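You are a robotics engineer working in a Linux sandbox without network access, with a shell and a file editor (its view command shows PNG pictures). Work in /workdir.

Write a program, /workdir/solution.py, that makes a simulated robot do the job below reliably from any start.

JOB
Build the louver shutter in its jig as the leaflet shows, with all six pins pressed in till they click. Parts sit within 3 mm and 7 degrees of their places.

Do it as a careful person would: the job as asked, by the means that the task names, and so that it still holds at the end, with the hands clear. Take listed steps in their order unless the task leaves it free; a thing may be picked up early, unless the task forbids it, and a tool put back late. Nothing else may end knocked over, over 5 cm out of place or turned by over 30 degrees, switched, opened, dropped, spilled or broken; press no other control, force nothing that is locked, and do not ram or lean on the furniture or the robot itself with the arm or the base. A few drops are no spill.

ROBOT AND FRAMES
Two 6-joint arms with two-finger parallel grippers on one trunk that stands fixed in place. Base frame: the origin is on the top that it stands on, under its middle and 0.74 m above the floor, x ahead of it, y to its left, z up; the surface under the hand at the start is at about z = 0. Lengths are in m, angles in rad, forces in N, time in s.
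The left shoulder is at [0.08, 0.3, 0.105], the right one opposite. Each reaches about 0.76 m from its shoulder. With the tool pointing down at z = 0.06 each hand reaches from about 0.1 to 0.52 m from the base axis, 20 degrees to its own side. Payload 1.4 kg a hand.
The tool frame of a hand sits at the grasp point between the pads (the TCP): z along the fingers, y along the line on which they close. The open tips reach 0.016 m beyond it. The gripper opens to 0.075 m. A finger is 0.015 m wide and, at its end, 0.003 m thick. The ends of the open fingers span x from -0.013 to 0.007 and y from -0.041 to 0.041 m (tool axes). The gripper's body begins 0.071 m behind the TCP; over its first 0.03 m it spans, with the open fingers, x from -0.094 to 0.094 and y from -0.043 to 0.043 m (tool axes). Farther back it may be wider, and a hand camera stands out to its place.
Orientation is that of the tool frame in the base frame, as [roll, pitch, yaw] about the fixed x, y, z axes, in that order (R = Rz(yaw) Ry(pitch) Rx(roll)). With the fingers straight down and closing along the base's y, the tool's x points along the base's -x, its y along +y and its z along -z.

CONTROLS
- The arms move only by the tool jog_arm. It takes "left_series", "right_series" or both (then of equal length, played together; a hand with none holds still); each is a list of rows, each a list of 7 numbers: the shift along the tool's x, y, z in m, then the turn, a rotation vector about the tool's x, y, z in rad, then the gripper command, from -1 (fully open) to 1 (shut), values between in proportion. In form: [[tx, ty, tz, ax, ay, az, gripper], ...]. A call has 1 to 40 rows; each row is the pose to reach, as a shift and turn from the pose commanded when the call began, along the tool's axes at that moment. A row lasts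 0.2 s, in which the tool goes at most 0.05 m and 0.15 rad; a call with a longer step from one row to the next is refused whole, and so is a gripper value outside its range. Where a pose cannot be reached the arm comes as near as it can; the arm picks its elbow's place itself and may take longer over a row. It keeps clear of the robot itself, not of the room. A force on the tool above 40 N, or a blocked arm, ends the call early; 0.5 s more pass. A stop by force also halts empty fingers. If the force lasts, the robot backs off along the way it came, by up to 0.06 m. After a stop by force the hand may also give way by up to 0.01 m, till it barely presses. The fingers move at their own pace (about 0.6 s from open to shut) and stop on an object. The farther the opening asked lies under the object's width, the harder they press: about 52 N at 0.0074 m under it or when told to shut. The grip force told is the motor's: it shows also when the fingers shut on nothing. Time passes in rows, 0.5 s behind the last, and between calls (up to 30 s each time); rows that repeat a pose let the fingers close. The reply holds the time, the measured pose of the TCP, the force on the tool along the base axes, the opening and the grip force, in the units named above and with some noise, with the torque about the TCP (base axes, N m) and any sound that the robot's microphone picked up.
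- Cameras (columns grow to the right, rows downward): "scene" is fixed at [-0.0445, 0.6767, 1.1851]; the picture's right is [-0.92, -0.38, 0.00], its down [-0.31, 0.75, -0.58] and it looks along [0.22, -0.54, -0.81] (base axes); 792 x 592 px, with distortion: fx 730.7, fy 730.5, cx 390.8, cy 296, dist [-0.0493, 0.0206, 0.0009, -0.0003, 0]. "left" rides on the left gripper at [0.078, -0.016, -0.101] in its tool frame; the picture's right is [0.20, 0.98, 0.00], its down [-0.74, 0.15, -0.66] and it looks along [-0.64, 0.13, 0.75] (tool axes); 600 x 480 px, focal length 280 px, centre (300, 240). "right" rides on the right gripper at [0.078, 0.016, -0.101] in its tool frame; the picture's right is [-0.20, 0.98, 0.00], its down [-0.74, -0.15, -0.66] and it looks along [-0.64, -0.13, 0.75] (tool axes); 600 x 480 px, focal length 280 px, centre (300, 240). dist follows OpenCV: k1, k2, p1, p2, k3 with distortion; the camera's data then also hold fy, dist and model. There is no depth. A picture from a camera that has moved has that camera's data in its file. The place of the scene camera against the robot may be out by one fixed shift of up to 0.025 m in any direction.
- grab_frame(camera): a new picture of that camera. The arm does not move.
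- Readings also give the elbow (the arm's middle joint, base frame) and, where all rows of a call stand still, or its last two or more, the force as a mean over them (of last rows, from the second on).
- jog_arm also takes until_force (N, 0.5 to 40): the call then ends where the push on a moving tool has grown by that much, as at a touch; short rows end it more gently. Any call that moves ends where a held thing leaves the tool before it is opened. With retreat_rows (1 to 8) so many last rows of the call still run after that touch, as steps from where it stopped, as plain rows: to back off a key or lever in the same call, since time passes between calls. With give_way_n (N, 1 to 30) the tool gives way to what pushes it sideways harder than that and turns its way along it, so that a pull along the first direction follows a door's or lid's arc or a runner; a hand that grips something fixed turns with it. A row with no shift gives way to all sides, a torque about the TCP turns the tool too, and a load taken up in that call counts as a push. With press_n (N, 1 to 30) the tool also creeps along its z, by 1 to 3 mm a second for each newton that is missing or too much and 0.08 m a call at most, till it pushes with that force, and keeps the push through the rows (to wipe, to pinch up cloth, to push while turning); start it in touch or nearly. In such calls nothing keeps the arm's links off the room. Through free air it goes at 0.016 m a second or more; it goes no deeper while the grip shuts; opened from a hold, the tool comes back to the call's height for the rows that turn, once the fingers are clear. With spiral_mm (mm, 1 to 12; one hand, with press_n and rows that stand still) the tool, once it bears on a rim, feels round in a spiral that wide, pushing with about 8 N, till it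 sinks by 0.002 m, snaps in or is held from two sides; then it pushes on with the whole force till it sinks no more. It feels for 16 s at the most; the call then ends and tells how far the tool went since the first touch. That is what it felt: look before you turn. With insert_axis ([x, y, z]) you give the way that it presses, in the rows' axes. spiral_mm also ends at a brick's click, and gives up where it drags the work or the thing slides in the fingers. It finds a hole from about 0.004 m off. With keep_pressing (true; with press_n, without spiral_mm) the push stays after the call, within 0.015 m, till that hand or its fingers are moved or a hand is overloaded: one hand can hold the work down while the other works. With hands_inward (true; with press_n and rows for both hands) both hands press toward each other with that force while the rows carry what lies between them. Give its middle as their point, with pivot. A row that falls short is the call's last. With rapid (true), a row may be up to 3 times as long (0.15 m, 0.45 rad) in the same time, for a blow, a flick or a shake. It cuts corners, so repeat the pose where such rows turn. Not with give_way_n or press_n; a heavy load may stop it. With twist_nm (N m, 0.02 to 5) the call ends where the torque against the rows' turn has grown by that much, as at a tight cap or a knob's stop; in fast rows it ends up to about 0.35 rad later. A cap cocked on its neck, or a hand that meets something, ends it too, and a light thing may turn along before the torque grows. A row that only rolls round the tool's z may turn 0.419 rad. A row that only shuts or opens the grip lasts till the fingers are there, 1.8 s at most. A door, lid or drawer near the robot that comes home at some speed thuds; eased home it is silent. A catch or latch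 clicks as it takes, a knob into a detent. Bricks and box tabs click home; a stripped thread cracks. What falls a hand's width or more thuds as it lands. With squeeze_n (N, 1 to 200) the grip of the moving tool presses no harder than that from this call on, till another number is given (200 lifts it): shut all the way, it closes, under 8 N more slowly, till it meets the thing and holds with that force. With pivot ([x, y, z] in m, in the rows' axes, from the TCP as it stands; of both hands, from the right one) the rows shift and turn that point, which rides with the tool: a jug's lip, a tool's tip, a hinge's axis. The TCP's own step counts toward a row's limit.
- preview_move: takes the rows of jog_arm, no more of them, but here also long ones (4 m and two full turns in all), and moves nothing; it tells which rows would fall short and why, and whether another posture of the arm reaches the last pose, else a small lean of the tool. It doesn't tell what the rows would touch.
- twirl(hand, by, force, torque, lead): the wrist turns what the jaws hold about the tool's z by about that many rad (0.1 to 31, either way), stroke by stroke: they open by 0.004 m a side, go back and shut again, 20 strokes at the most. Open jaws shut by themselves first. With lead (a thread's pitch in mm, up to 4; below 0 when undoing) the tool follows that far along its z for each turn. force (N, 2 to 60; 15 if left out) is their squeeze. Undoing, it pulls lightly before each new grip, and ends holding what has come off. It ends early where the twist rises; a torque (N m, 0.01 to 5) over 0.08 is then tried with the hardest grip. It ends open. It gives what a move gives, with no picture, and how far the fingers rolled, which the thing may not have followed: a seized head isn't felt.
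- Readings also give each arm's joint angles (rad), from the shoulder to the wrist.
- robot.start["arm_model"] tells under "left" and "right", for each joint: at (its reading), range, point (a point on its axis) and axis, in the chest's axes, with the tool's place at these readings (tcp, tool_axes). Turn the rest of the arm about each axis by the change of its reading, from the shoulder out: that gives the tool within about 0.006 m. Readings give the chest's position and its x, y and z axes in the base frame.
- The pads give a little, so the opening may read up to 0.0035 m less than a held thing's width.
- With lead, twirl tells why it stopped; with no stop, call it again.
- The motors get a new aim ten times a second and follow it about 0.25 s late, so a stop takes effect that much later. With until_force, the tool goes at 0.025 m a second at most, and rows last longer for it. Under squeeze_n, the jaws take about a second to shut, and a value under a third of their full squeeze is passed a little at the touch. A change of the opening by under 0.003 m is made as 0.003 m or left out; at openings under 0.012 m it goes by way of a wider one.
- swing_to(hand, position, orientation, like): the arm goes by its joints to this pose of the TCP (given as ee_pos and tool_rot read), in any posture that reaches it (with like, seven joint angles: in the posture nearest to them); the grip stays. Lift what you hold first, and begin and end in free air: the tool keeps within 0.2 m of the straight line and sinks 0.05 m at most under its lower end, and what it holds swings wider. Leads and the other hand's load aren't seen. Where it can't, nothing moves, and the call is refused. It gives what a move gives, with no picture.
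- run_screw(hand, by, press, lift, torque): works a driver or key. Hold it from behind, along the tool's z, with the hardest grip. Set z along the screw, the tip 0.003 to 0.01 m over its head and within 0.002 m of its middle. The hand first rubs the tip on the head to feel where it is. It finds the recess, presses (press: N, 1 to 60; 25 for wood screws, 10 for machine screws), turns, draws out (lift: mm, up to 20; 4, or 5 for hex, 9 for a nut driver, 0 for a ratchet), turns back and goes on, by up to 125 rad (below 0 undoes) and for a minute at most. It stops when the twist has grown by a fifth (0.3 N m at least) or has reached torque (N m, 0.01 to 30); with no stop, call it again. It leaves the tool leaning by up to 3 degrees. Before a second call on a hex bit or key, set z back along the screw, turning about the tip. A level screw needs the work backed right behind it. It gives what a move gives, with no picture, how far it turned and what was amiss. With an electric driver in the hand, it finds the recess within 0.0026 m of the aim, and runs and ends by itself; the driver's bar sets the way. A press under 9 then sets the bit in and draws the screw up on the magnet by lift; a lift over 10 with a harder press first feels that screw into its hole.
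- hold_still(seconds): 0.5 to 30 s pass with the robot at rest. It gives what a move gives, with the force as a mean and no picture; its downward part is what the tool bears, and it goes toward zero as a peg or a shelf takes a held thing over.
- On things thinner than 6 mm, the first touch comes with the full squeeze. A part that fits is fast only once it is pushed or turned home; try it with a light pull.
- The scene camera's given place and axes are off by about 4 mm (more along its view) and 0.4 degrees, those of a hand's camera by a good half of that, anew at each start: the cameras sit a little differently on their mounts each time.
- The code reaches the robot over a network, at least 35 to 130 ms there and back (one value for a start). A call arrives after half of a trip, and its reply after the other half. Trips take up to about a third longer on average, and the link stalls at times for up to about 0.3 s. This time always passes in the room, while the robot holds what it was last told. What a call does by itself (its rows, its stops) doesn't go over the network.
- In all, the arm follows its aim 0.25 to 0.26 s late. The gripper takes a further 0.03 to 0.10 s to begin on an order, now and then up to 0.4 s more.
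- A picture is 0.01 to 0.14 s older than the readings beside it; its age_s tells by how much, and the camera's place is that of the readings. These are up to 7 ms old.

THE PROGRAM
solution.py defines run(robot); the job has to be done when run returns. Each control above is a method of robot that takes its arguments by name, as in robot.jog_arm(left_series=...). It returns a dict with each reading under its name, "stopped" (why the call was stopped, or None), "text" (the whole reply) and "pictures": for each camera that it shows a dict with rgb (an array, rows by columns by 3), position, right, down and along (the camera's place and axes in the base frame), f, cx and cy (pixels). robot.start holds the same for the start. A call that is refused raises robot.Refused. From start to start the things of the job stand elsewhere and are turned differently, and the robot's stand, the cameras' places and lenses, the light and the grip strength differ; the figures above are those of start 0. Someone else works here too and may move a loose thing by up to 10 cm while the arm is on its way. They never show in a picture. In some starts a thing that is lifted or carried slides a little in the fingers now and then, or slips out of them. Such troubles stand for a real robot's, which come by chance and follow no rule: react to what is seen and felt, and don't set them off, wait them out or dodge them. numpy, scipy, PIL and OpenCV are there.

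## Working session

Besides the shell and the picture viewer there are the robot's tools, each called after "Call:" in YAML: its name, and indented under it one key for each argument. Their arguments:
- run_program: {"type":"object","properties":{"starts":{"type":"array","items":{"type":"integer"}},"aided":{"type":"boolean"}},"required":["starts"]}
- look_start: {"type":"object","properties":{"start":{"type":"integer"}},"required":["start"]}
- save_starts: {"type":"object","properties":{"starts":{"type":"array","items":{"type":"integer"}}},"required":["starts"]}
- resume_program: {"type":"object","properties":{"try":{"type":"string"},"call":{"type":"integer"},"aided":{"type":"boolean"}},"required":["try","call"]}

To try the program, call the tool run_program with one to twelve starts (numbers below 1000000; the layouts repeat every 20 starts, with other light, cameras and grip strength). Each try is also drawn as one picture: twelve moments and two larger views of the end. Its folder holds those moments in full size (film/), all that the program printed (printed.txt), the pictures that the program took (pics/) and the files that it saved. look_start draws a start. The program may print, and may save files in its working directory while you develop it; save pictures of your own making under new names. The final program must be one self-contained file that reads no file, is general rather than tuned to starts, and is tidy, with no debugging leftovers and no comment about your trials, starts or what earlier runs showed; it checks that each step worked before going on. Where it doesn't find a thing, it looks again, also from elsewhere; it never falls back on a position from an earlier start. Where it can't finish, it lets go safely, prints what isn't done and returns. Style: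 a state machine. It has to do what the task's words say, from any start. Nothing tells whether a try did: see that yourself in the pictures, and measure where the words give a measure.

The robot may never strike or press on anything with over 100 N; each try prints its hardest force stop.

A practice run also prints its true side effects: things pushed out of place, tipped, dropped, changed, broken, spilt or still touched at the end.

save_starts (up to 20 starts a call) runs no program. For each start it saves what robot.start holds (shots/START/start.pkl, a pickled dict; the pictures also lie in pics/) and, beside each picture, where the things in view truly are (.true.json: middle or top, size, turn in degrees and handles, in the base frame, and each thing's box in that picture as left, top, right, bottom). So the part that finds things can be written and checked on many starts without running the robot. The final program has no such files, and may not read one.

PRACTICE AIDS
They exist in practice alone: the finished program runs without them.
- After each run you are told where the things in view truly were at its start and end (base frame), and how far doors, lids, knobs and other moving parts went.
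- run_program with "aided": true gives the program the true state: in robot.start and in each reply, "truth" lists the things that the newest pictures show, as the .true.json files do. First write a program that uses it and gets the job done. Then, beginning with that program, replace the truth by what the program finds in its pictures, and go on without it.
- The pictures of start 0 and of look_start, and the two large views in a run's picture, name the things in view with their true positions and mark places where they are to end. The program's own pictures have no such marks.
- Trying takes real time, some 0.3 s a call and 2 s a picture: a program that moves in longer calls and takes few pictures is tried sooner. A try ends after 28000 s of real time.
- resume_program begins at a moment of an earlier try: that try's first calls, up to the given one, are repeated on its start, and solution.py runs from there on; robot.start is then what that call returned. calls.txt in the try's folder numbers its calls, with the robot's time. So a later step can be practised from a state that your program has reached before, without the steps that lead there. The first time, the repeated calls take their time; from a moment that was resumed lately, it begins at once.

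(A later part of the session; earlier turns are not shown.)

```bash
cd /workdir; cat src/a_geometry.py src/b_model.py
```

```text
from copy import copy
from functools import lru_cache
from itertools import product

import cv2
import numpy as np
from scipy.ndimage import gaussian_filter1d, maximum_filter1d
from scipy.spatial.transform import Rotation

MM = 0.001
DEG = np.pi / 180
X, Y, Z = np.eye(3)
DOWN = np.diag([-1.0, 1.0, -1.0])
SIDES = (-1, 1)


# ---------------------------------------------------------------- rigid motions

def turn(vector):
    return cv2.Rodrigues(np.asarray(vector, float))[0]


def turn_of(matrix):
    return Rotation.from_matrix(matrix).as_rotvec()


def unit(v):
    return v / np.maximum(np.linalg.norm(v, axis=-1, keepdims=True), 1e-12)


def pose(position=(0, 0, 0), rotation=None):
    T = np.eye(4)
    T[:3, 3] = position
    if rotation is not None:
        T[:3, :3] = rotation
    return T


def poses(positions, rotations):
    T = np.tile(np.eye(4), (len(positions), 1, 1))
    T[:, :3, 3], T[:, :3, :3] = positions, rotations
    return T


def inverse(T):
    return pose(-T[:3, :3].T @ T[:3, 3], T[:3, :3].T)


def apply(T, points):
    return np.asarray(points) @ T[:3, :3].T + T[:3, 3]


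def apply_each(stack, points):
    return points @ np.swapaxes(stack[..., :3, :3], -1, -2) + stack[..., None, :3, 3]


def shifted(T, vector):
    return pose(T[:3, 3] + vector, T[:3, :3])


def about(point, delta):
    """The motion that turns by delta[3:] about a point and shifts it by delta[:3]."""
    R = turn(delta[3:])
    return pose(point - R @ point + delta[:3], R)


def gap(A, B):
    """Shift and turn that take pose A to pose B."""
    return np.r_[B[:3, 3] - A[:3, 3], turn_of(B[:3, :3] @ A[:3, :3].T)]


def between(A, B, share):
    return about(A[:3, 3], share * gap(A, B)) @ A


def spread(shift, tilt, axes=None):
    """Covariance of a pose from its deviations in mm and degrees along the given axes."""
    C = np.diag(np.r_[np.broadcast_to(shift, 3) * MM, np.broadcast_to(tilt, 3) * DEG] ** 2)
    B = np.kron(np.eye(2), np.eye(3) if axes is None else axes)
    return B @ C @ B.T


def upright(yaw=0.0, pitch=0.0):
    """Fingers down, camera behind them as seen along yaw; pitch swings the fingertips ahead."""
    return turn(yaw * Z) @ turn(-pitch * Y) @ DOWN


# ---------------------------------------------------------------- solids

WOOD, CREAM, GREY, BLUE = range(4)          # in the order of rising blueness


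class Shape:
    """Boxes that hide things and points along edges that a camera can find (given in mm)."""

    def __init__(self, material, rounding=0.0):
        self.material, self.rounding = material, rounding * MM
        self.boxes = np.zeros((0, 2, 3))
        self.edges = np.zeros((0, 5, 3))    # point, direction, the two faces' normals, extras
        self.hulls = []                     # points all over each convex piece of a turned part

    def add_edge(self, start, end, face, other_face, recess=False, step=3.0):
        start, end = np.array(start, float), np.array(end, float)
        count = max(int(np.linalg.norm(end - start) / step), 1)
        rows = np.zeros((count, 5, 3))
        rows[:, 0] = (start + np.outer((np.arange(count) + 0.5) / count, end - start)) * MM
        rows[:, 1:4] = unit(end - start), face, other_face
        rows[:, 4, 0], rows[:, 4, 1], rows[:, 4, 2] = recess, np.arange(count) - count // 2, step * MM
        self.edges = np.concatenate([self.edges, rows])
        return self

    def add_box(self, x, y, z, edges=True, top_only=False, step=3.0):
        span = np.sort(np.array([x, y, z], float), axis=1)
        corner = self.rounding / MM * np.array([0.7, -0.7])
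        self.boxes = np.concatenate([self.boxes, span.T[None] * MM])
        for axis in range(3 if edges else 0):
            a, b = sorted(((axis + 1) % 3, (axis + 2) % 3))
            for i, j in ((0, 0), (0, 1), (1, 0), (1, 1)):
                if top_only and (b != 2 or j == 0):
                    continue
                ends = np.zeros((2, 3))
                ends[:, axis], ends[:, a], ends[:, b] = span[axis] + corner, span[a, i], span[b, j]
                self.add_edge(*ends, np.eye(3)[b] * (2 * j - 1), np.eye(3)[a] * (2 * i - 1),
                              step=min(step, np.ptp(ends[:, axis]) / 3.1))
        return self

    def add_hole(self, centre, radius, face=Z):
        for angle in np.arange(12) * np.pi / 6:
            out = np.cos(angle) * X + np.sin(angle) * Y
            point, along = np.array(centre) + radius * out, np.cross(Z, out)
            self.add_edge(point - along, point + along, face, -out, recess=True)
        return self

    def add_turned(self, *profile):
        angles = np.arange(24) * np.pi / 12
        self.hulls.append(np.array([(r * np.cos(a), r * np.sin(a), z) for z, r in profile for a in angles]) * MM)
        heights, radii = np.transpose(profile)
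        side = 0.9 * radii.max() * np.array(SIDES)
        return self.add_box(side, side, (heights.min(), heights.max()), edges=False)

    @property
    def points(self):
        return np.concatenate([self.edges[::3, 0]] + [hull[::3] for hull in self.hulls])


class Body:
    """A shape somewhere; a fixed one serves as a landmark."""

    def __init__(self, kind, shape, place=None, fixed=False):
        self.kind, self.shape, self.fixed = kind, shape, fixed
        self.pose = np.eye(4) if place is None else place
        self.fitted = False                 # it is in the frame and goes where that goes
        self.aloft = False                  # it is in a hand, lit from any side and with anything behind it
        self.doubt = 0.0                    # a cost that puts it behind its like


# ---------------------------------------------------------------- the kit
# The world frame is the jig's: its origin lies on the table under the middle of the shutter,
# x points away from the robot and y to its left.

BOARD_TOP, FRAME_TOP, BLOCK_TOP = 12.0, 40.7, 27.7                  # mm
STRIP_TOP = FRAME_TOP + 7
BLOCK_MIDDLE = (161.8, -320.0)
LIPS = [first - 24.49 * k for first in (128.54, -41.92) for k in range(5)]      # left bay, right bay
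FRAME_PLAY = spread((0.7, 0.7, 0.001), (0.001, 0.001, 0.2))


def jig_shape():
    shape = Shape(WOOD).add_box((-117.5, 240.8), (-449, 449), (0, BOARD_TOP), top_only=True)
    x, y = BLOCK_MIDDLE

    def add_block(across, along, top):
        shape.add_box(across, along, (BOARD_TOP, top), top_only=True)

    add_block((x - 45, x + 45), (y - 75, y + 75), BLOCK_TOP)
    for s in SIDES:
        for k in (-1, 0, 1):
            shape.add_hole((x + 25 * s, y + 50 * k, BLOCK_TOP), 3.2)
        add_block((x - 25, x + 25), (320 + 45.1 * s, 320 + 54.9 * s), 21.5)
        add_block((126.8, 232), (115 * s, 125 * s), 23.4)
        for t in SIDES:
            add_block((47.1 * t, 62.9 * t), (230 * s, 430 * s), 24.3)
            add_block((101.4 * t, 114.9 * t), (110 * s, 160 * s), 25.4)
            add_block((55 * t, 94.7 * t), (186.3 * s, 200.9 * s), 25.4)
    return shape


def frame_shape():
    shape = Shape(BLUE)
    inner, back, outer, bay, end, pocket = 67.9, 76.9, 100.1, 155.1, 184.9, 14.26
    low, top, end_top = BOARD_TOP, FRAME_TOP, 44.4
    for s in SIDES:
        shape.add_box((s * inner, s * outer), (-end, end), (low, top), edges=False)
        shape.add_box((-inner, inner), (s * bay, s * end), (low, end_top), edges=False)
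        shape.add_edge((s * outer, -end, top), (s * outer, end, top), Z, s * X)
        shape.add_edge((s * outer, -end, low), (s * outer, end, low), -Z, s * X)
        shape.add_edge((s * inner, -bay, low), (s * inner, bay, low), -Z, -s * X)
        shape.add_edge((s * back, -pocket, top), (s * back, pocket, top), Z, -s * X, recess=True)
        for k in (-1, 0, 1):
            shape.add_hole((84 * s, 170 * k, top), 2.96)
        for t in SIDES:
            y = s * (end if t > 0 else bay)
            shape.add_edge((s * inner, t * end, top), (s * outer, t * end, top), Z, t * Y)
            shape.add_edge((s * inner, t * pocket, top), (s * back, t * pocket, top), Z, -t * Y, recess=True)
            shape.add_edge((s * outer, t * end, low), (s * outer, t * end, top), s * X, t * Y)
            shape.add_edge((-inner, y, end_top), (inner, y, end_top), Z, s * t * Y)
            shape.add_edge((-inner, y, low), (inner, y, low), -Z, s * t * Y)
        for k, lip in enumerate(LIPS):
            shape.add_edge((s * inner, lip, top), (s * back, lip, top), Z, -Y, recess=True, step=2.5)
            shape.add_edge((s * back, lip, top), (s * back, lip - 7, top), Z, -s * X, recess=True)
            shape.add_edge((s * inner, lip + 1, top), (s * inner, lip + (10 if k % 5 else 25), top), Z, -s * X, step=2.5)
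    return shape


def plank(material, length, width, height):
    return Shape(material, 1.5 if material == CREAM else 0.7).add_box((-length / 2, length / 2), (-width / 2, width / 2), (-height / 2, height / 2))


def strip_shape():
    shape = plank(BLUE, 370, 32, 7)
    for k in (-1, 0, 1):
        for face in (Z, -Z):
            shape.add_hole(170 * k * X + 3.5 * face, 3.5, face)
    return shape


def place(x, y, z, rotation=None):
    return pose(np.array([x, y, z]) * MM, rotation)


# Every long part has its length along its own x; the fingers close along its y.
SLAT, RAIL, STRIP = plank(CREAM, 152, 5, 31), plank(BLUE, 152, 28, 26), strip_shape()
LEAFLET = Shape(CREAM).add_box((0, 60), (-215, 215), (0, 300), edges=False)
WALL = Shape(WOOD).add_box((-600, 600), (-700, -600), (0, 900), edges=False)
# A pin has its origin under its head and its z from the point to the head.
PIN = Shape(CREAM).add_turned((0, 7.5), (8, 7.5), (9.3, 6), (10.2, 3.5), (10.5, 0)).add_turned((-15.5, 1.1), (-11.8, 2.8), (0, 2.8))
LENGTHWISE = turn(90 * DEG * Z)
RAIL_SEAT = place(0, 0, 27.9)
SLAT_SEATS = [place(0, lip + 7.3, 27.4, turn(45 * DEG * X)) for lip in LIPS]
STRIP_SEATS = [place(84 * s, 0, FRAME_TOP + 3.5, LENGTHWISE) for s in SIDES]
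PIN_SEATS = [place(84 * s, 170 * k, STRIP_TOP) for k in (1, -1, 0) for s in SIDES]


# ---------------------------------------------------------------- the hand (tool frame, mm)

TIP = 15.5 * MM                             # how far the fingers reach beyond the tool point
TIP_CORNERS = np.array([(-5 * MM, 0, TIP), (7 * MM, 0, TIP)])
FULL_OPENING = 75 * MM
FINGER_FRONT = 7.0
FINGER_LEVELS = np.array([                  # z, x of the back edge, thickness
    (15.5, -5, 2.8), (-2.2, -19.7, 5.8), (-12, -28.6, 7.5), (-35.6, -53, 17.3),
    (-45.6, -84, 21.5), (-50, -94, 23.3), (-71, -94, 27)])
FINGER_OUTLINE = np.array([                 # as the hand's camera sees it; y counts from the pad
    (7.11, 23.27, -50), (7.08, 7.51, -12.06), (7, 2.73, 15.04), (7, 0, 14.79),
    (-4.49, 0, 14.91), (-19.68, 0.27, -2.2), (-50.13, 2.44, -35.6)])
HAND_BOXES = (((-94, 20), (-45, 45), (-101, -71)), ((-80, 0), (-35, 35), (-200, -101)), ((20, 98), (-30, 30), (-124, -96)))
HAND_CORNERS = np.array([corner for box in HAND_BOXES for corner in product(*box)]) * MM


def finger_slice(z, side, opening, step=None):
    """Points round a finger at one level: its corners, or a point every step mm."""
    back, thickness = (np.interp(-z, -FINGER_LEVELS[:, 0], FINGER_LEVELS[:, k]) for k in (1, 2))
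    count = 2 if step is None else int((FINGER_FRONT - back) / step) + 2
    return [(x, side * (opening / MM / 2 + y), z) for x in np.linspace(back, FINGER_FRONT, count) for y in (0, thickness)]


@lru_cache(maxsize=None)
def hand_points(opening_mm):
    levels = (15.5, 12, 8, 4, 0, -5, -12, -20, -28, -35.6, -45.6, -50, -60)
    points = [p for side in SIDES for z in levels for p in finger_slice(z, side, opening_mm * MM, 4 + (15.5 - z) / 6)]
    points += [p for box in HAND_BOXES for p in product(*(np.linspace(*span, n) for span, n in zip(box, (5, 4, 2))))]
    return np.array(points) * MM


@lru_cache(maxsize=None)
def hand_shape(opening_mm):
    shape = Shape(GREY)
    levels = (15.5, 12, 8, 4, 0, -6, -13, -22, -35.6, -50, -71)
    for side, (high, low) in product(SIDES, zip(levels, levels[1:])):
        corners = np.array(finger_slice((2 * low + high) / 3, side, opening_mm * MM))
        shape.add_box(corners[[0, -1], 0], corners[[0, -1], 1], (low, high), edges=False)
    for box in HAND_BOXES:
        shape.add_box(*box, edges=False)
    return shape


def hand_mask(view, opening):
    """The pixels that the hand covers in a view given in its tool frame."""
    mask = np.zeros(view.rgb.shape[:2], np.uint8)
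    hulls = [finger_slice(a, side, opening) + finger_slice(b, side, opening)
             for side in SIDES for a, b in zip(FINGER_LEVELS[:, 0], FINGER_LEVELS[1:, 0])]
    hulls += [list(product((-94, 20), (-47, 47), (-101, -68))), list(product((-94, 12), (-60, 60), (-110, -76))),
              list(product((-94, 12), (0, 50), (-71, -62))), list(product((-94, 12), (-50, 0), (-71, -62)))]
    for hull in hulls:
        cv2.fillConvexPoly(mask, cv2.convexHull(np.rint(view.project(np.array(hull) * MM)).astype(np.int32)), 1)
    return cv2.dilate(mask, np.ones((5, 5))) > 0


def clearance(points, bodies):
    """Distance from each point to the nearest of the bodies or the table."""
    flat = points.reshape(-1, 3)
    nearest = flat[:, 2].copy()
    for body in bodies if len(flat) else ():
        local = ((flat - body.pose[:3, 3]) @ body.pose[:3, :3]).T
        bounds = local.min(1), local.max(1)
        for low, high in body.shape.boxes:
            if np.max(np.maximum(low - bounds[1], bounds[0] - high)) < 0.04:
                outside = np.maximum(low[:, None] - local, local - high[:, None])
                distance = np.sqrt(np.sum(np.maximum(outside, 0) ** 2, 0)) + np.minimum(outside.max(0), 0)
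                nearest = np.minimum(nearest, distance)
    return np.minimum(nearest, 0.04).reshape(points.shape[:-1])


def kit():
    """The work place with the frame in its jig, and the long parts where the jig has their holders."""
    return ([Body("jig", jig_shape(), fixed=True), Body("frame", frame_shape(), fixed=True),
             Body("leaflet", LEAFLET, place(238, 0, 0, turn(30 * DEG * Y))), Body("wall", WALL),
             Body("rail", RAIL, place(162, 320, 34.8, LENGTHWISE))]
            + [Body("slat", SLAT, place(0, s * (250 + 40 * k), 27.5)) for s in (1, -1) for k in range(5)]
            + [Body("strip", STRIP, place(x, 0, 27.4, LENGTHWISE)) for x in (147, 211)])
```

```bash
cd /workdir; cat src/c_vision.py
```

```text
# ---------------------------------------------------------------- pictures

class View:
    """A picture with the pose of its camera and the mask of what the own hand hides."""

    def __init__(self, picture, camera, hidden=None):
        self.rgb = picture["rgb"].astype(np.float32)
        self.focal, self.centre = picture["f"], np.array([picture["cx"], picture["cy"]])
        self.size = np.array(self.rgb.shape[1::-1])
        self.camera, self.oriented = camera, False
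        self.hidden = np.zeros(self.rgb.shape[:2], bool) if hidden is None else hidden

    @property
    def eye(self):
        return self.camera[:3, 3]

    def project(self, points):
        q = (np.asarray(points) - self.eye) @ self.camera[:3, :3]
        return q[..., :2] / np.maximum(q[..., 2:], 1e-3) * self.focal + self.centre

    def rays(self, pixels):
        q = (np.asarray(pixels) - self.centre) / self.focal
        return unit(np.concatenate([q, np.ones_like(q[..., :1])], -1) @ self.camera[:3, :3].T)

    def on_level(self, pixels, height):
        rays = self.rays(pixels)
        return self.eye + rays * (height - self.eye[2]) / np.minimum(rays[..., 2:], -1e-3)

    def shows(self, pixels, border=4):
        inside = np.all((pixels >= border) & (pixels < self.size - 1 - border), axis=-1)
        cells = np.clip(pixels + 0.5, 0, self.size - 1).astype(int)
        return inside & ~self.hidden[cells[..., 1], cells[..., 0]]

    def sample(self, image, pixels):
        grid = np.asarray(pixels, np.float32)
        return cv2.remap(image, grid[..., 0], grid[..., 1], cv2.INTER_LINEAR, borderMode=cv2.BORDER_REPLICATE)

    def motion_of(self, points, normals, pivot):
        """Pixels that points travel along picture normals for a shift, and a turn about pivot."""
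        q = (points - self.eye) @ self.camera[:3, :3]
        slope = np.c_[normals, -np.sum(normals * q[:, :2], 1) / q[:, 2]] * self.focal / q[:, 2:]
        slope = slope @ self.camera[:3, :3].T
        return np.c_[slope, np.cross(points - pivot, slope)]


def crossing(low, high, rate):
    a, b = low[:, None] * rate, high[:, None] * rate
    return np.minimum(a, b).max(0), np.maximum(a, b).min(0)


def cast(eye, rays, bodies):
    """Range and material of what each ray meets first; the table is behind everything."""
    reach = np.where(rays[:, 2] < -1e-3, -eye[2] / np.minimum(rays[:, 2], -1e-3), 9.0)
    material = np.full(len(rays), GREY)
    for body in bodies:
        origin = (eye - body.pose[:3, 3]) @ body.pose[:3, :3]
        local = rays @ body.pose[:3, :3]
        rate = (1 / np.where(np.abs(local) < 1e-9, 1e-9, local)).T
        boxes = body.shape.boxes - origin
        enter, leave = crossing(boxes.min((0, 1)), boxes.max((0, 1)), rate)
        near = np.flatnonzero((enter < leave) & (leave > 0) & (enter < reach))
        rate = rate[:, near]
        for low, high in boxes if len(near) else ():
            enter, leave = crossing(low, high, rate)
            hit = (enter < leave) & (enter > 0) & (enter < reach[near])
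            reach[near[hit]], material[near[hit]] = enter[hit], body.shape.material
    return reach, material


class Outline:
    """Edge points that a view should show: where, which way is across, and what changes there.

    bluer and brighter tell the sign of the change along the normal (0: not known); where either
    is set, any change will do. The few points on a plank's ends are worth more than the rest."""

    def __init__(self, view, points, directions, inward):
        self.points, self.pixels = points, view.project(points)
        along = unit(view.project(points + 1e-4 * directions) - self.pixels)
        self.normals = np.c_[-along[:, 1], along[:, 0]]
        side = np.sum((view.project(points + 1e-4 * inward) - self.pixels) * self.normals, 1)
        self.normals[side > 0] *= -1
        self.bluer, self.brighter = np.zeros(len(points)), -np.ones(len(points))
        self.either, self.worth = np.zeros(len(points), bool), np.ones(len(points))

    def keep(self, chosen):
        for name, value in vars(self).items():
            setattr(self, name, value[chosen])
        return self


def outline_of(view, bodies, scene):
    """The edges of the bodies that the scene and the hand leave in sight."""
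    rows = np.concatenate([np.concatenate([apply(b.pose, b.shape.edges[:, :1]), b.shape.edges[:, 1:4] @ b.pose[:3, :3].T,
                                           b.shape.edges[:, 4:]], 1) for b in bodies])
    own, rounding = np.repeat([(b.shape.material, b.shape.rounding) for b in bodies], [len(b.shape.edges) for b in bodies], 0).T
    points, directions, first, second, extras = rows.transpose(1, 0, 2)
    sight = unit(view.eye - points)
    facing = np.c_[np.sum(first * sight, 1), np.sum(second * sight, 1)]
    pixels = view.project(points)
    spacing = np.linalg.norm(view.project(points + extras[:, 2:] * directions) - pixels, axis=1)
    stride = np.ceil(np.where(extras[:, 2] < 2 * MM, 1.5, 4) / np.maximum(spacing, 0.1))
    chosen = np.flatnonzero((facing.max(1) > np.where(own == CREAM, 0.03, 0.1)) & view.shows(pixels) & (extras[:, 1] % stride == 0) & (spacing > 0.7))
    points, directions, first, second, extras, facing, own = (
        a[chosen] for a in (points, directions, first, second, extras, facing, own))
    crease = facing.min(1) > 0
    swap = np.where(crease, second[:, 2] > first[:, 2], facing[:, 1] > facing[:, 0]) & (extras[:, 0] == 0)
    face, other = np.where(swap[:, None], second, first), np.where(swap[:, None], first, second)
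    across = unit(np.cross(directions, sight[chosen]))
    bulge = np.where(crease[:, None], unit(first + second), across * np.sign(np.sum(across * (first + second), 1, keepdims=True)))
    points = points + (rounding[chosen] * (extras[:, 0] == 0))[:, None] * (bulge - first - second)
    line = Outline(view, points, directions, -other)
    probes = np.concatenate([line.pixels + step * line.normals for step in (0, -2, 2)])
    reach, material = (a.reshape(3, -1) for a in cast(view.eye, view.rays(probes), scene))
    distance = np.linalg.norm(points - view.eye, axis=1)
    clear = (reach[0] > distance - 2.5 * MM) & ((material[1] == own) | (reach[1] > distance + 3 * MM))
    clear &= (reach[2] > distance - 10 * MM) | (material[2] == own)
    line.bluer = np.where(crease | (extras[:, 0] > 0), 0, np.sign(material[2] - own))
    lit = face[:, 2] - np.where(crease, other[:, 2], 0) > 0.3
    pale = (own == CREAM) & (material[2] == GREY)
    line.bluer[pale] = 0
    line.brighter = np.where((line.bluer == 0) | (own == CREAM), -1.0, 0.0)
    if bodies[0].aloft:
        line.either = (~crease | (np.abs(directions @ bodies[0].pose[:3, 0]) < 0.5)) & ((material[2] == own) | (material[2] == GREY) | (reach[2] > 0.35) | crease)
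        lit &= face[:, 2] > 0.85
    if not bodies[0].fixed:
        line.worth[np.abs(directions @ bodies[0].pose[:3, 0]) < 0.5] = 3 if bodies[0].shape is SLAT else 1.5
    covered = (extras[:, 0] > 0) & (material[2] == CREAM) & (own != CREAM)
    covered |= clearance(points + 2 * MM * (face - other), [body for body in scene if body.kind == "strip"]) < 0
    return line.keep(clear & ~covered & ((line.bluer != 0) | lit | (pale & ~crease) | line.either))


def silhouette_of(view, body, scene):
    """The outer contour of a turned part, as far as it is in sight."""
    hulls = [apply(body.pose, hull) for hull in body.shape.hulls]
    flat = [view.project(hull).astype(np.float32) for hull in hulls]
    orders = [cv2.convexHull(pixels, returnPoints=False)[:, 0] for pixels in flat]
    rows = []
    for k, (hull, pixels, order) in enumerate(zip(hulls, flat, orders)):
        loop, other = np.r_[order, order[0]], flat[1 - k][orders[1 - k]]
        run = np.r_[0, np.cumsum(np.linalg.norm(np.diff(pixels[loop], axis=0), axis=1))]
        stops = np.linspace(0, run[-1], int(np.clip(run[-1] / 2, 12, 60)), endpoint=False)
        here, ahead, behind = (np.transpose([np.interp(stops + step, run, c, period=run[-1]) for c in hull[loop].T]) for step in (0, 1, -1))
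        outside = [cv2.pointPolygonTest(other, tuple(pixel), True) < -1 for pixel in view.project(here)]
        rows.append(np.stack([here, unit(ahead - behind), unit(hull.mean(0) - here)], 1)[outside])
    line = Outline(view, *np.concatenate(rows).transpose(1, 0, 2))
    probes = np.concatenate([line.pixels, line.pixels + 2 * line.normals])
    reach, material = (a.reshape(2, -1) for a in cast(view.eye, view.rays(probes), scene))
    line.bluer = np.sign(material[1] - CREAM)
    line.either = body.aloft & ((material[1] == CREAM) | (reach[1] > 0.35))
    return line.keep(view.shows(line.pixels) & (reach[0] > np.linalg.norm(line.points - view.eye, axis=1) - 3 * MM))


def edge_peaks(view, line, reach):
    """Strength and exact place of every fitting edge within reach across each outline point."""
    steps = np.arange(-reach - 2, reach + 3)
    across = line.pixels[:, None] + steps[:, None] * line.normals[:, None]
    along = np.c_[line.normals[:, 1], -line.normals[:, 0]][:, None]
    colour = sum(view.sample(view.rgb, across + s * along) for s in (-1.2, 0, 1.2)) / 3
    change = colour[:, 2:] - colour[:, :-2]
    size = np.linalg.norm(change, axis=2)
    tone = np.log(colour + 8)
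    tone = tone[:, 2:] - tone[:, :-2]
    blue, bright = tone[..., 2] - tone[..., 0], tone.mean(2)
    fits = np.maximum(1.5 * blue * line.bluer[:, None], bright * line.brighter[:, None])
    fits[line.either] = np.maximum(1.5 * np.abs(blue), np.abs(bright))[line.either] - 0.01
    before, here, after = size[:, :-2], size[:, 1:-1], size[:, 2:]
    fits = np.maximum(fits[:, 1:-1] - 0.025, 0)
    strength = fits / (fits + 0.08) * (here >= before) * (here > after) * view.shows(across[:, 2:-2], 1)
    return strength, steps[2:-2] + 0.5 * (before - after) / np.minimum(before - 2 * here + after, -1e-6)


def best_guess(strength, motion, covariance, start, random):
    """The motion within the covariance that brings most outline points onto edges."""
    reach = strength.shape[1] // 2
    some = random.permutation(len(strength))[:350]
    root = np.linalg.cholesky(covariance + 1e-14 * np.eye(6))
    slopes = motion[some] @ root
    width = np.sqrt(np.mean(np.sum(slopes ** 2, 1)))
    best = np.linalg.solve(root, start)[None]
    scale = 1.3
    while True:
        blur = max(0.3 * width * scale, 0.9)
        table = maximum_filter1d(strength[some], 1 + 2 * int(blur / 2), axis=1)
        table = np.minimum(gaussian_filter1d(table, blur, axis=1) * 2.5 * blur / (1 + 2 * int(blur / 2)), 1)
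        table = np.pad(table, ((0, 0), (1, 1)))
        trials = np.concatenate([best, best[random.integers(len(best), size=2500)] + scale * random.normal(size=(2500, 6))])
        cells = np.clip(np.rint(trials @ slopes.T) + reach + 1, 0, 2 * reach + 2).astype(int)
        score = table[np.arange(len(some)), cells].mean(1) - 0.004 * np.sum(trials ** 2, 1)
        best = trials[np.argsort(-score)[:25]]
        if width * scale < 1.5:
            return root @ best[0]
        scale *= 0.55


def settle_on(strength, offsets, motion, covariance, bias, delta):
    """Robust least squares from a guess; gives the motion, its information and the points' weights."""
    prior = np.linalg.inv(covariance)
    rows = np.arange(len(strength))
    for width in (2.0, 1.5, 1.0, 0.8, 0.8):
        liking = strength * np.exp(-0.5 * ((offsets - (motion @ delta)[:, None]) / (1.5 * width)) ** 2)
        chosen = liking.argmax(1)
        found = offsets[rows, chosen]
        weight = strength[rows, chosen] / (1 + ((found - motion @ delta) / width) ** 2) ** 2
        information = motion.T @ (motion * weight[:, None])
        delta = np.linalg.solve(information + prior, motion.T @ (weight * found) - prior @ bias)
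    return delta, information, weight


class Match:
    """Result of laying an outline on a picture."""

    def __init__(self, motion=None, information=None, weight=np.zeros(0), line=None):
        self.motion = np.eye(4) if motion is None else motion
        self.information = np.zeros((6, 6)) if information is None else information
        self.weight, self.line = weight, line
        self.count = int(np.sum(weight > 0.15))
        self.share = self.count / max(len(weight), 1)
        self.merit = -np.inf if line is None else line.worth @ (np.minimum(weight / 0.25, 2) - 1)


def align(view, trace, covariance, pivot):
    """The rigid motion that brings an outline onto the picture; trace(motion) draws the outline."""
    random = np.random.default_rng(0)
    total, match = np.zeros(6), Match()
    for stage in range(3):
        line = trace(about(pivot, total))
        if len(line.points) < 6:
            return Match()
        motion = view.motion_of(line.points, line.normals, pivot + total[:3])
        width = np.percentile(np.sqrt(np.sum(motion @ covariance * motion, 1)), 85)
        searching = stage == 0 or stage == 1 and width > 8
        reach = int(np.clip(3 * width / (1 + 3 * stage), 5, 70)) if searching else 4
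        strength, offsets = edge_peaks(view, line, reach)
        delta = best_guess(strength, motion, covariance / (1 + 15 * stage), np.zeros(6), random) if searching else np.zeros(6)
        delta, information, weight = settle_on(strength, offsets, motion, covariance, total, delta)
        total = np.r_[total[:3] + delta[:3], turn_of(turn(delta[3:]) @ turn(total[3:]))]
        match = Match(about(pivot, total), information, weight, line)
    return match


def moved(bodies, motion):
    copies = [copy(body) for body in bodies]
    for body in copies:
        body.pose = motion @ body.pose
    return copies


def locate_camera(view, landmarks, others, carried, covariance):
    """Corrects the view's camera by the landmarks; what is carried rides with the camera."""
    start, eye = view.camera, view.eye.copy()

    def trace(motion):
        view.camera = inverse(motion) @ start
        line = outline_of(view, landmarks, landmarks + others + moved(carried, inverse(motion)))
        line.points = apply(motion, line.points)
        view.camera = start
        return line

    match = align(view, trace, covariance, eye)
    view.camera = inverse(match.motion) @ start
    return match


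def locate_body(view, body, others, covariance, pivot=None):
    """Finds a body near its believed pose; the match's motion takes it to where it is."""
    def search(start, covariance):
        def trace(motion):
            shown = moved([body], motion @ start)
            return silhouette_of(view, shown[0], others) if body.shape.hulls else outline_of(view, shown, shown + others)

        match = align(view, trace, covariance, apply(start, body.pose[:3, 3] if pivot is None else pivot))
        match.motion = match.motion @ start
        return match

    length = np.r_[body.pose[:3, 0], 0, 0, 0]
    doubt = np.sqrt(length @ covariance @ length)
    if body.shape.hulls or doubt < 3 * MM:
        return search(np.eye(4), covariance)
    # Long edges look alike all along, so places along a plank's length are tried one by one.
    lead = covariance @ length / doubt
    covariance = covariance - np.outer(lead, lead) + np.outer(length, length) * (2.5 * MM) ** 2
    steps = np.linspace(-2.2, 2.2, 1 + 2 * int(np.ceil(2.2 * doubt / 0.006)))
    matches = [search(pose(step * doubt * length[:3]), covariance) for step in steps]
    return matches[np.argmax([match.merit - step ** 2 for match, step in zip(matches, steps)])]


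def locate_mount(picture, nominal, opening):
    """Pose of a hand's camera in the tool frame, from the outline of the open fingers."""
    view = View(picture, nominal)
    rows = []
    for side in SIDES:
        corners = FINGER_OUTLINE * (1, side, 1) + side * opening / MM / 2 * Y
        core = np.array([0, side * (opening / MM / 2 + 3), -20])
        for a, b in zip(corners, corners[1:]):
            count = max(int(np.linalg.norm(b - a) / 2), 2)
            rows += [(p * MM, unit(b - a), unit(core - p)) for p in np.linspace(a, b, count + 2)[1:-1]]
    points, directions, inward = np.array(rows).transpose(1, 0, 2)

    def trace(motion):
        line = Outline(view, apply(motion, points), directions, inward)
        line.brighter[:] = 1
        return line

    match = align(view, trace, spread(2.5, 0.2), view.eye)
    return inverse(match.motion) @ nominal, match


def blueness(rgb):
    return np.log((rgb[..., 2] + 8) / (rgb[..., 0] + 8))


def jig_guesses(view, bodies, count=4):
    """The likeliest poses of the jig in the view's frame, by the pattern of its colours from above."""
    cell, half, level = 8 * MM, 100, 25 * MM
    grid = (np.indices((2 * half, 2 * half)).reshape(2, -1).T - half) * cell
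    material = cast(30 * Z, unit(np.c_[grid, np.full(len(grid), -30.0)]), bodies)[1]
    plan = np.array([-0.8, -0.1, 0, 0.7], np.float32)[material].reshape(2 * half, -1)
    plan = cv2.GaussianBlur(plan, None, 1.2)
    pixels = np.array(list(product(range(8, view.size[0], 14), range(8, view.size[1], 14))), float)
    ground = view.on_level(pixels, level)[:, :2]
    near = view.shows(pixels) & (np.linalg.norm(ground - view.eye[:2], axis=1) < 0.3)
    seen = blueness(view.sample(cv2.blur(view.rgb, (5, 5)), pixels[None, near])[0])
    seen, ground = unit(seen - seen.mean()), ground[near]
    origins = np.array(list(product(np.arange(0.18, 0.4, 0.01), np.arange(-0.25, 0.25, 0.01))))
    guesses = []
    for yaw in np.arange(-24, 25, 4) * DEG:
        cells = np.rint((ground - origins[:, None]) @ turn(yaw * Z)[:2, :2] / cell).astype(int) + half
        expected = plan[tuple(np.clip(cells, 0, 2 * half - 1).transpose(2, 0, 1))]
        scores = unit(expected - expected.mean(1, keepdims=True)) @ seen
        guesses += [(scores[k], pose((*origins[k], 0), turn(yaw * Z))) for k in np.argsort(-scores)[:40]]
    distinct = []
    for _, guess in sorted(guesses, key=lambda g: -g[0]):
        if all(np.linalg.norm(gap(guess, other) * (1, 1, 1, 0.2, 0.2, 0.2)) > 0.025 for other in distinct):
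            distinct.append(guess)
    return distinct[:count]


def support(places, bodies):
    """Height of the top surface at each of the places."""
    rays = unit(np.c_[places, np.full(len(places), -30.0)])
    return 30 + rays[:, 2] * cast(30 * Z, rays, bodies)[0]


def lying(head, heading):
    """A pin on its side with the middle of its head at a point and its tip toward a heading."""
    R = turn(heading * Z) @ turn(-90 * DEG * Y)
    return pose(head - 5 * MM * R[:, 2], R)


def round_spots(view, bodies, count):
    """Where on the things in view something of the size and colour of a pin's head seems to lie."""
    grid = np.indices((190, 190)).reshape(2, -1).T * 3 * MM - 0.285 + view.eye[:2]
    pixels = view.project(np.c_[grid, np.full(len(grid), 0.02)])
    grid = grid[view.shows(pixels)]
    heads = np.c_[grid, support(grid, bodies) + 7.5 * MM]
    ranges = np.linalg.norm(heads - view.eye, axis=1)
    reach, material = cast(view.eye, unit(heads - view.eye), bodies)
    heads, material = (a[(reach > ranges) & (ranges < 0.34) & (heads[:, 2] < 0.06)] for a in (heads, material))
    sight = unit(heads - view.eye)
    across = unit(np.cross(sight, Z + 0.01 * X))[:, None]
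    angles = np.arange(12)[:, None] * np.pi / 6
    ring = across * np.cos(angles) + np.cross(sight[:, None], across) * np.sin(angles)
    tone = np.log(cv2.GaussianBlur(view.rgb, None, 1.0) + 8)
    inner, outer = (view.project(heads[:, None] + radius * MM * ring) for radius in (4, 10.5))
    change = view.sample(tone, outer) - view.sample(tone, inner)
    bluer = (change[..., 2] - change[..., 0]) * np.sign(material - CREAM)[:, None]
    contrast = np.clip(bluer / 0.25, -0.5, 1) + np.clip(-change[..., 1] / 0.35, -0.5, 1)
    score = np.sort(contrast * view.shows(outer), axis=1)[:, 1:7].mean(1)
    spots = []
    for k in np.argsort(-score)[:1500]:
        if score[k] > 0.35 and len(spots) < count and all(np.linalg.norm(heads[k] - spot) > 11 * MM for spot in spots):
            spots.append(heads[k])
    return spots


def fit_pin(view, head, bodies):
    """The pose of a pin that lies near a spot, and the share of its contour that the picture bears out."""
    tried = []
    for heading in np.arange(0, 360, 20) * DEG:
        line = silhouette_of(view, Body("pin", PIN, lying(head, heading)), bodies)
        if len(line.points) > 25:
            strength = edge_peaks(view, line, 10)[0]
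            strength = np.maximum(strength, 0.7 * maximum_filter1d(strength, 3, axis=1))
            cells = np.rint(SMALL_SHIFTS @ view.motion_of(line.points, line.normals, head)[:, :2].T).astype(int)
            score = strength[np.arange(len(strength)), np.clip(cells + 10, 0, 20)].mean(1)
            tried.append((score.max(), lying(head + np.r_[SMALL_SHIFTS[score.argmax()], 0], heading)))
    best = 0.0, None
    for _, guess in sorted(tried, key=lambda t: -t[0])[:2]:
        match = locate_body(view, Body("pin", PIN, guess), bodies, spread((1, 1, 0.5), (3, 3, 8)), head)
        if match.share > best[0]:
            best = match.share, match.motion @ guess
    return best


SMALL_SHIFTS = np.array(list(product(np.arange(-3.5, 3.6, 0.5), repeat=2))) * MM
```

```bash
cd /workdir; cat src/d_chain.py src/e_arm.py
```

```text
# ---------------------------------------------------------------- kinematics

def turns(axis, angles):
    cross, angles = np.cross(np.eye(3), axis), np.asarray(angles)[..., None, None]
    return np.eye(3) + np.sin(angles) * cross + (1 - np.cos(angles)) * (cross @ cross)


def turned(axis, angles, vectors):
    return (turns(axis, angles) @ np.asarray(vectors)[..., None])[..., 0]


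def angle_about(axis, u, v):
    return np.arctan2(np.cross(u, v) @ axis, np.sum(u * v, -1) - (u @ axis) * (v @ axis))


class Chain:
    """An arm of a yaw joint, three parallel pitch joints, a wrist yaw and a roll, in the base frame."""

    # Distances that the camera, the middle of the hand and the wrist have to keep.
    FROM_UPPER_ARM, FROM_MAST = np.array([0.068, 0.12, 0.068]), np.array([0.065, 0.11, 0.075])

    def __init__(self, model, chest, camera):
        self.balls = np.array([camera + (0.005, 0, -0.014), (-0.015, 0, -0.057), (0, 0, -0.18)])
        joints = [k for k, (low, high) in enumerate(model["range"]) if high > low]
        self.home, self.limits = np.array(model["at"])[joints], np.array(model["range"])[joints]
        self.points = apply(chest, np.array(model["point"])[joints])
        self.axes = unit(np.array(model["axis"])[joints] @ chest[:3, :3].T)
        self.tool = chest @ pose(model["tcp"], Rotation.from_matrix(np.transpose(model["tool_axes"])).as_matrix())
        self.upper = self.points[2] - self.points[1]
        self.wrist = self.points[5] + self.axes[5] * ((self.points[4] - self.points[5]) @ self.axes[5])

    def forward(self, q):
        """The tool's pose, and the points and axes of the joints."""
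        T, points, axes = np.eye(4), [], []
        for point, axis, angle in zip(self.points, self.axes, q - self.home):
            points.append(apply(T, point))
            axes.append(T[:3, :3] @ axis)
            T = T @ about(point, np.r_[0, 0, 0, angle * axis])
        return T @ self.tool, np.array(points), np.array(axes)

    def solve(self, T):
        """Joint angles for one pose or a stack of them, and how far the arm is from being stretched out."""
        p, a, n = self.points, self.axes, self.axes[1]
        G = T @ inverse(self.tool)
        wrist = G[..., :3, :3] @ self.wrist + G[..., :3, 3] - p[0]
        yaw = angle_about(a[0], self.wrist - p[0], wrist)
        wrist, R = turned(a[0], -yaw, wrist) + p[0], turns(a[0], -yaw) @ G[..., :3, :3]
        pitch = angle_about(n, np.cross(n, a[5]), np.cross(n, R @ a[5]))
        span = wrist + turned(n, pitch, p[3] - self.wrist) - p[1]
        upper, fore = self.upper, p[3] - p[2]
        cosine = (np.sum(span ** 2, -1) - upper @ upper - fore @ fore) / (2 * np.linalg.norm(upper) * np.linalg.norm(fore))
        elbow = np.arccos(np.clip(cosine, -1, 1)) - angle_about(n, upper, fore)
        shoulder = angle_about(n, upper + turned(n, elbow, fore), span)
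        R = turns(n, -pitch) @ R
        swivel = angle_about(a[4], a[5], R @ a[5])
        roll = angle_about(a[5], a[4], turned(a[4], -swivel, R @ a[4]))
        q = self.home + np.stack([yaw, shoulder, elbow, pitch - shoulder - elbow, swivel, roll], -1)
        middle = self.limits.mean(1)
        q = (q - middle + np.pi) % (2 * np.pi) - np.pi + middle
        return q, 4 * (0.985 - np.abs(cosine))

    def margin(self, q):
        """How far the joints are from their limits and, a centimetre counting as 0.1, the hand from the robot's body."""
        balls, room = apply(self.tool, self.balls), []
        for k in range(5, -1, -1):
            balls = turned(self.axes[k], (q - self.home)[..., k, None], balls - self.points[k]) + self.points[k]
            if k == 2:
                along = np.clip((balls - self.points[1]) @ self.upper / (self.upper @ self.upper), 0, 1)
                room.append(np.linalg.norm(balls - self.points[1] - along[..., None] * self.upper, axis=-1) - self.FROM_UPPER_ARM)
        room.append(np.linalg.norm(balls[..., :2], axis=-1) - self.FROM_MAST)
        return np.concatenate([q - self.limits[:, 0], self.limits[:, 1] - q, 10 * room[0], 10 * room[1]], -1).min(-1)


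class Calibration:
    """A Kalman filter for where an arm stands and how its tool truly lies against its readings.

    The state holds six values each for: the stand, the tool on its flange, the joints' offsets,
    their sag under the hand's weight, and their slack, which is new after every move."""

    SLACK = np.array([2.3, 0.6, 0.6, 0.8, 0.8, 0.8]) * 1e-3

    def __init__(self, chain, stand, q):
        self.chain, self.stand, self.q = chain, stand, q
        self.state, self.shunned = np.zeros(30), []
        deviation = np.r_[0.05, 0.05, 0.005, 0.009, 0.009, 0.04, np.repeat([0.0006, 0.002, 0.005, 0.05, 0.02, 0.06], 3), self.SLACK]
        self.covariance = np.diag(deviation ** 2)

    def follow(self, q, strained=False):
        self.q = q
        self.state[24:] = self.covariance[24:] = self.covariance[:, 24:] = 0
        self.covariance[24:, 24:] = np.diag((self.SLACK + 0.008 * strained) ** 2)

    @property
    def base(self):
        return about(np.zeros(3), self.state[:6]) @ self.stand

    @property
    def flange(self):
        return about(np.zeros(3), self.state[6:12])

    def levers(self, q):
        tool, points, axes = self.chain.forward(q)
        return np.sum(axes * np.cross(apply(tool, (-0.04, 0, -0.11)) - points, -Z), 1)

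    def errors(self, q):
        return self.state[12:18] + self.state[18:24] * self.levers(q)

    def tool_at(self, q):
        return self.base @ self.chain.forward(q + self.errors(q))[0] @ self.flange

    def tool(self):
        return self.tool_at(self.q + self.state[24:])

    def readings_for(self, T):
        """The joint readings at which the tool truly has pose T."""
        true = self.chain.solve(inverse(self.base) @ T @ inverse(self.flange))[0]
        return true - self.errors(true - self.state[12:18])

    def posture(self, T):
        """For a pose, or each of a stack: the joints' readings, roughly, and the margin with which it is reached."""
        true, stretch = self.chain.solve(inverse(self.base) @ T @ inverse(self.flange))
        q = true - self.errors(self.q)
        return q, np.minimum(stretch, self.chain.margin(q))

    def margin(self, T):
        return self.posture(T)[1]

    def ease(self, T):
        """Like the margin, but below zero near a limit, never over 0.35, and less for a twisted wrist."""
        q, margin = self.posture(T)
        for shunned in self.shunned:
            margin = np.minimum(margin, np.abs(q - shunned).max(-1) - 0.15)
        return np.minimum(margin - 0.05, 0.35) * (1 - 0.1 * np.abs(q[..., 5]))

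    def slopes(self, pivot):
        tool, points, axes = self.chain.forward(self.q + self.errors(self.q))
        tool, points, axes = self.base @ tool, apply(self.base, points), axes @ self.base[:3, :3].T

        def turning(points, axes):
            return np.c_[np.cross(axes, pivot - points), axes].T

        def free(T):
            return np.c_[np.r_[T[:3, :3], np.zeros((3, 3))], turning(T[:3, 3], T[:3, :3].T)]

        joints = turning(points, axes)
        return np.c_[free(np.eye(4)), free(tool), joints, joints * self.levers(self.q), joints]

    def doubt(self, pivot):
        slopes = self.slopes(pivot)
        return slopes @ self.covariance @ slopes.T

    def learn(self, mount, camera, information, play=0):
        """Takes in the pose of the hand's camera as a picture gave it."""
        noise = np.linalg.inv(information + np.linalg.inv(spread(50, 20))) + spread(0.12, 0.035) + play
        prior = self.state.copy()
        for _ in range(3):
            believed = self.tool() @ mount
            slopes = self.slopes(believed[:3, 3])
            gain = self.covariance @ slopes.T @ np.linalg.inv(slopes @ self.covariance @ slopes.T + noise)
            self.state = prior + gain @ (gap(believed, camera) + slopes @ (self.state - prior))
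        self.covariance -= gain @ slopes @ self.covariance
        self.covariance = (self.covariance + self.covariance.T) / 2


# ---------------------------------------------------------------- the arms

class Trouble(Exception):
    """A step did not work out; the state machine decides what to try next."""


class Missing(Trouble):
    """A part is not where it was taken to be."""

    def __init__(self, part):
        super().__init__(f"a {part.kind} is not where it was")
        self.part = part


def read_pose(reply, side):
    return pose(reply[side + "_ee_pos"], Rotation.from_euler("xyz", reply[side + "_tool_rot"]).as_matrix())


def camera_pose(picture):
    axes = np.c_[picture["right"], picture["down"], picture["along"]]
    return pose(picture["position"], Rotation.from_matrix(axes).as_matrix())


class Arm:
    """Moves one hand to true poses in the jig's frame, allowing for its joints' errors and friction."""

    STICTION = np.array([4, 7, 7, 14, 13, 11]) * 1e-3       # how far a command may lead a joint that stands still
    SIGNS = np.array(list(product(SIDES, repeat=6)))

    def __init__(self, robot, side, scene):
        start = robot.start
        self.robot, self.side, self.scene = robot, side, scene
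        self.aim = read_pose(start, side)                   # the pose last commanded
        self.mount = inverse(self.aim) @ camera_pose(start["pictures"][side])
        self.chain = Chain(start["arm_model"][side], pose(start["chest position"], np.transpose(start["chest axes"])), self.mount[:3, 3])
        self.model = Calibration(self.chain, np.eye(4), self.chain.solve(self.aim)[0])
        self.bias = np.zeros(6)
        self.asked = self.opening = start[side + "_opening"]
        self.reply, self.heard = start, ""
        self.held, self.in_hand, self.grip = None, np.eye(4), None
        self.hand = Body("hand", hand_shape(75), pose(Z))
        scene.append(self.hand)

    @property
    def tool(self):
        return self.model.tool()

    @property
    def others(self):
        return [body for body in self.scene if body not in (self.held, self.hand)]

    @property
    def force(self):
        return np.linalg.norm(self.reply[self.side + "_wrist_force"])

    def reaches(self, T, margin=0.02):
        return self.model.margin(T) > margin

    def take_reading(self, reply, strained=False):
        self.reply, self.opening = reply, reply[self.side + "_opening"]
        self.heard += str(reply.get("heard", ""))
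        self.model.follow(self.chain.solve(read_pose(reply, self.side))[0], strained)
        self.carry()

    def carry(self):
        self.hand.pose, self.hand.shape = self.tool, hand_shape(round(self.opening / MM))
        if self.held is not None:
            self.held.pose = self.tool @ self.in_hand

    def hold(self, body, in_hand):
        self.held, self.in_hand, body.aloft = body, in_hand, True
        self.carry()

    def jog(self, aims, strained=False, **options):
        """Sends commanded poses as rows, with more rows in between where a step is too long."""
        grip = float(np.clip(1 - 2 * self.asked / FULL_OPENING, -1, 1))
        steps = []
        for before, aim in zip([self.aim] + aims, aims):
            size = gap(before, aim)
            count = int(max(np.linalg.norm(size[:3]) / 0.045, np.linalg.norm(size[3:]) / 0.14)) + 1
            steps += [between(before, aim, (k + 1) / count) for k in range(count)]
        for first in range(0, len(steps), 40):
            moves = [inverse(self.aim) @ aim for aim in steps[first:first + 40]]
            rows = [[*map(float, move[:3, 3]), *map(float, turn_of(move[:3, :3])), grip] for move in moves]
            reply = self.robot.jog_arm(**{self.side + "_series": rows}, **options)
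            self.aim = steps[first + len(rows) - 1]
            self.take_reading(reply, strained)
            if reply["stopped"]:
                self.aim = read_pose(reply, self.side)
            if self.held is not None and self.opening < self.grip.width - 4 * MM:
                part, self.held = self.held, None
                raise Missing(part)
            if reply["stopped"]:
                return False
            if "out of reach" in reply["text"]:
                self.anchor()
                return first + 40 >= len(steps)
        return True

    def anchor(self):
        """Commands the pose that the tool has, so that it is known again what the rows count from."""
        self.aim = read_pose(self.reply, self.side)
        position, orientation, joints = (self.reply[self.side + name] for name in ("_ee_pos", "_tool_rot", "_joint angles"))
        self.take_reading(self.robot.swing_to(hand=self.side, position=position, orientation=orientation, like=joints))

    def follow(self, path, tremor=(), **options):
        """Takes the joints along a path. A tremor, which hardly moves the tool, frees them from their friction."""
        path = np.array(path) + self.bias
        if len(tremor):
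            tool, points, axes = self.chain.forward(path[-1])
            patterns = self.SIGNS * self.STICTION
            quietest = np.linalg.norm(patterns @ np.cross(axes, tool[:3, 3] - points), axis=1).argmin()
            path += np.outer(tremor * (-1) ** np.arange(len(path)), patterns[quietest])
        return self.jog([self.chain.forward(q)[0] for q in path], **options)

    def line(self, goals, step):
        """The joints' path along straight lines as far as it is in reach, and whether all of it is."""
        steps = [self.tool]
        for goal in goals:
            before = steps[-1]
            size = gap(before, goal)
            count = int(max(np.linalg.norm(size[:3]), 0.1 * np.linalg.norm(size[3:])) / step) + 1
            steps += [between(before, goal, (k + 1) / count) for k in range(count)]
        margin = self.model.margin(np.array(steps))
        reached = np.cumprod(margin[1:] > min(margin[0], 0) - 0.02).sum()
        return [self.model.readings_for(T) for T in steps[1:reached + 1]], reached == len(steps) - 1

    def slide(self, goal, step=0.006):
        """Moves briskly in a straight line toward the goal, as far as the arm reaches."""
        path = self.line([goal], step)[0]
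        return bool(path) and self.follow(path)

    def creep(self, *goals, step=0.002, tremor=2.0, **options):
        """Moves slowly and exactly through the goals, with a tremor that dies away at the last."""
        path, whole = self.line(goals, step)
        if not whole:
            raise Trouble("a straight move is out of reach")
        return self.follow(path + path[-1:] * 11, np.r_[np.full(len(path), tremor), np.linspace(tremor, 0, 12)[1:]], **options)

    def settle(self, goal, tolerance=1.2 * MM, step=0.004):
        """Creeps to a pose in free air until the readings say that it is reached, and learns how the arm droops."""
        for _ in range(4):
            if not self.creep(goal, step=step, tremor=2.4):
                raise Trouble("the arm was stopped")
            miss = gap(self.tool, goal)
            self.bias += 0.3 * np.clip(self.model.readings_for(goal) - self.model.q, -0.006, 0.006)
            if np.linalg.norm(miss[:3]) + 0.04 * np.linalg.norm(miss[3:]) < tolerance:
                return
            self.make_sure_of(goal, 0.007)

    def outer_points(self):
        points = hand_points(round(max(self.opening, self.asked) / MM))
        if self.held is not None:
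            points = np.concatenate([points, apply(self.in_hand, self.held.shape.points)])
        return points

    def way_to(self, goal):
        """A path of the joints through free air: straight, or with the shoulder raised, or bent at random."""
        start, end = self.model.q, self.model.readings_for(goal)
        count = int(max(np.linalg.norm(gap(self.tool, goal)[:3]) / 0.025, np.abs(end - start).max() / 0.1)) + 3
        random, points, others = np.random.default_rng(2), self.outer_points(), self.others
        bends = [-lift * np.eye(6)[1] for lift in np.arange(0, 0.5, 0.05)]
        bends += [random.normal((0, -0.15, 0, 0, 0, 0), size * np.array([1, 1, 1, 1, 1, 2])) for size in np.linspace(0.1, 0.4, 150)]
        for k, bend in enumerate(bends):
            phase = np.linspace(0, np.pi, count + 1 + int(np.abs(bend).max() / 0.04))
            path = start + np.outer((1 - np.cos(phase)) / 2, end - start) + np.outer(np.minimum(1.6 * np.sin(phase), 1), bend)
            margin = self.chain.margin(path)
            if margin.min() < min(margin[0], margin[-1], 0) - 0.03:
                continue
            steps = np.array([self.model.tool_at(q) for q in path])
            room = clearance(apply_each(steps, points), others).min(1)
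            slopes = [room[end] + 0.2 * np.linalg.norm(steps[:, :3, 3] - steps[end, :3, 3], axis=1) for end in (0, -1)]
            if np.all(room > np.minimum(np.minimum(*slopes), 0.025 if k < 60 else 0.014) - 0.002):
                return path[1:]
        raise Trouble("there is no free way")

    def travel(self, goal):
        if not self.reaches(goal, 0):
            raise Trouble("a pose is out of reach")
        if not self.follow(self.way_to(goal)):
            raise Trouble("the arm was stopped on its way")
        self.make_sure_of(goal, 0.02)

    def make_sure_of(self, goal, tolerance):
        """Where the robot keeps the hand from a pose, that posture is shunned from now on."""
        if np.linalg.norm(gap(self.tool, goal)[:3]) > tolerance:
            self.model.shunned.append(self.model.readings_for(goal))
            raise Trouble("the arm falls short")

    def open_to(self, opening):
        self.asked = opening
        self.jog([self.aim] * 3)

    def let_go(self, opening):
        self.held = None
        self.open_to(opening)

    def withdraw(self, distance):
        self.slide(self.tool @ pose(distance * self.grip.away))

    def park(self):
        spot = np.array([-0.02, 0.43 if self.side == "left" else -0.43, 0.14])
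        outward = spot - apply(self.model.base, self.chain.points[0])
        goal = pose(spot, upright(np.arctan2(outward[1], outward[0]), 0.12))
        if np.linalg.norm(gap(self.tool, goal)[:3]) > 0.03:
            self.travel(goal)

    def view_of(self, picture):
        view = View(picture, self.mount)
        view.hidden = hand_mask(view, self.opening)
        view.camera = self.tool @ self.mount
        return view

    def snap(self):
        return self.view_of(self.robot.grab_frame(camera=self.side)["pictures"][self.side])

    def orient(self, view, landmarks, play, widen=1.0):
        """Corrects the arm's calibration by the landmarks as the view shows them; tells whether it did."""
        rest = [body for body in self.others if body not in landmarks]
        doubt = widen * (2 * self.model.doubt(view.eye) + spread(0.5, 0.15) + play)
        match = locate_camera(view, landmarks, rest, [] if self.held is None else [self.held], doubt)
        good = match.count >= 30 and match.share > 0.55
        if good:
            self.model.learn(self.mount, view.camera, match.information, play)
            self.carry()
        view.camera = self.tool @ self.mount
        return good

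    def look(self, frame=None):
        """Takes a picture and orients the arm by the jig, or by the frame, which has some play in it."""
        view = self.snap()
        landmarks, play = ([body for body in self.scene if body.fixed], 0) if frame is None else ([frame], FRAME_PLAY)
        view.oriented = self.orient(view, landmarks, play) or self.orient(view, landmarks, play, 10)
        return view

    def find_jig(self, picture):
        """Calibrates the camera on the fingers and finds the jig without knowing where it stands."""
        mount, match = locate_mount(picture, self.mount, self.opening)
        if match.share < 0.75:
            return False
        self.mount = mount
        view = self.view_of(picture)
        camera = view.camera = self.chain.forward(self.model.q)[0] @ mount
        shown = [body for body in self.scene if len(body.shape.edges)]
        tried = []
        for guess in jig_guesses(view, shown):
            view.camera = inverse(guess) @ camera
            match = locate_camera(view, shown, [], [], spread(12, 2.5))
            tried.append((match.count * match.share, match, view.camera, guess))
        _, match, camera, guess = max(tried, key=lambda t: t[0])
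        if match.count < 200 or match.share < 0.7:
            return False
        self.model = Calibration(self.chain, pose(-guess[:3, 3]), self.model.q)
        self.model.learn(mount, camera, match.information)
        self.carry()
        return True
```

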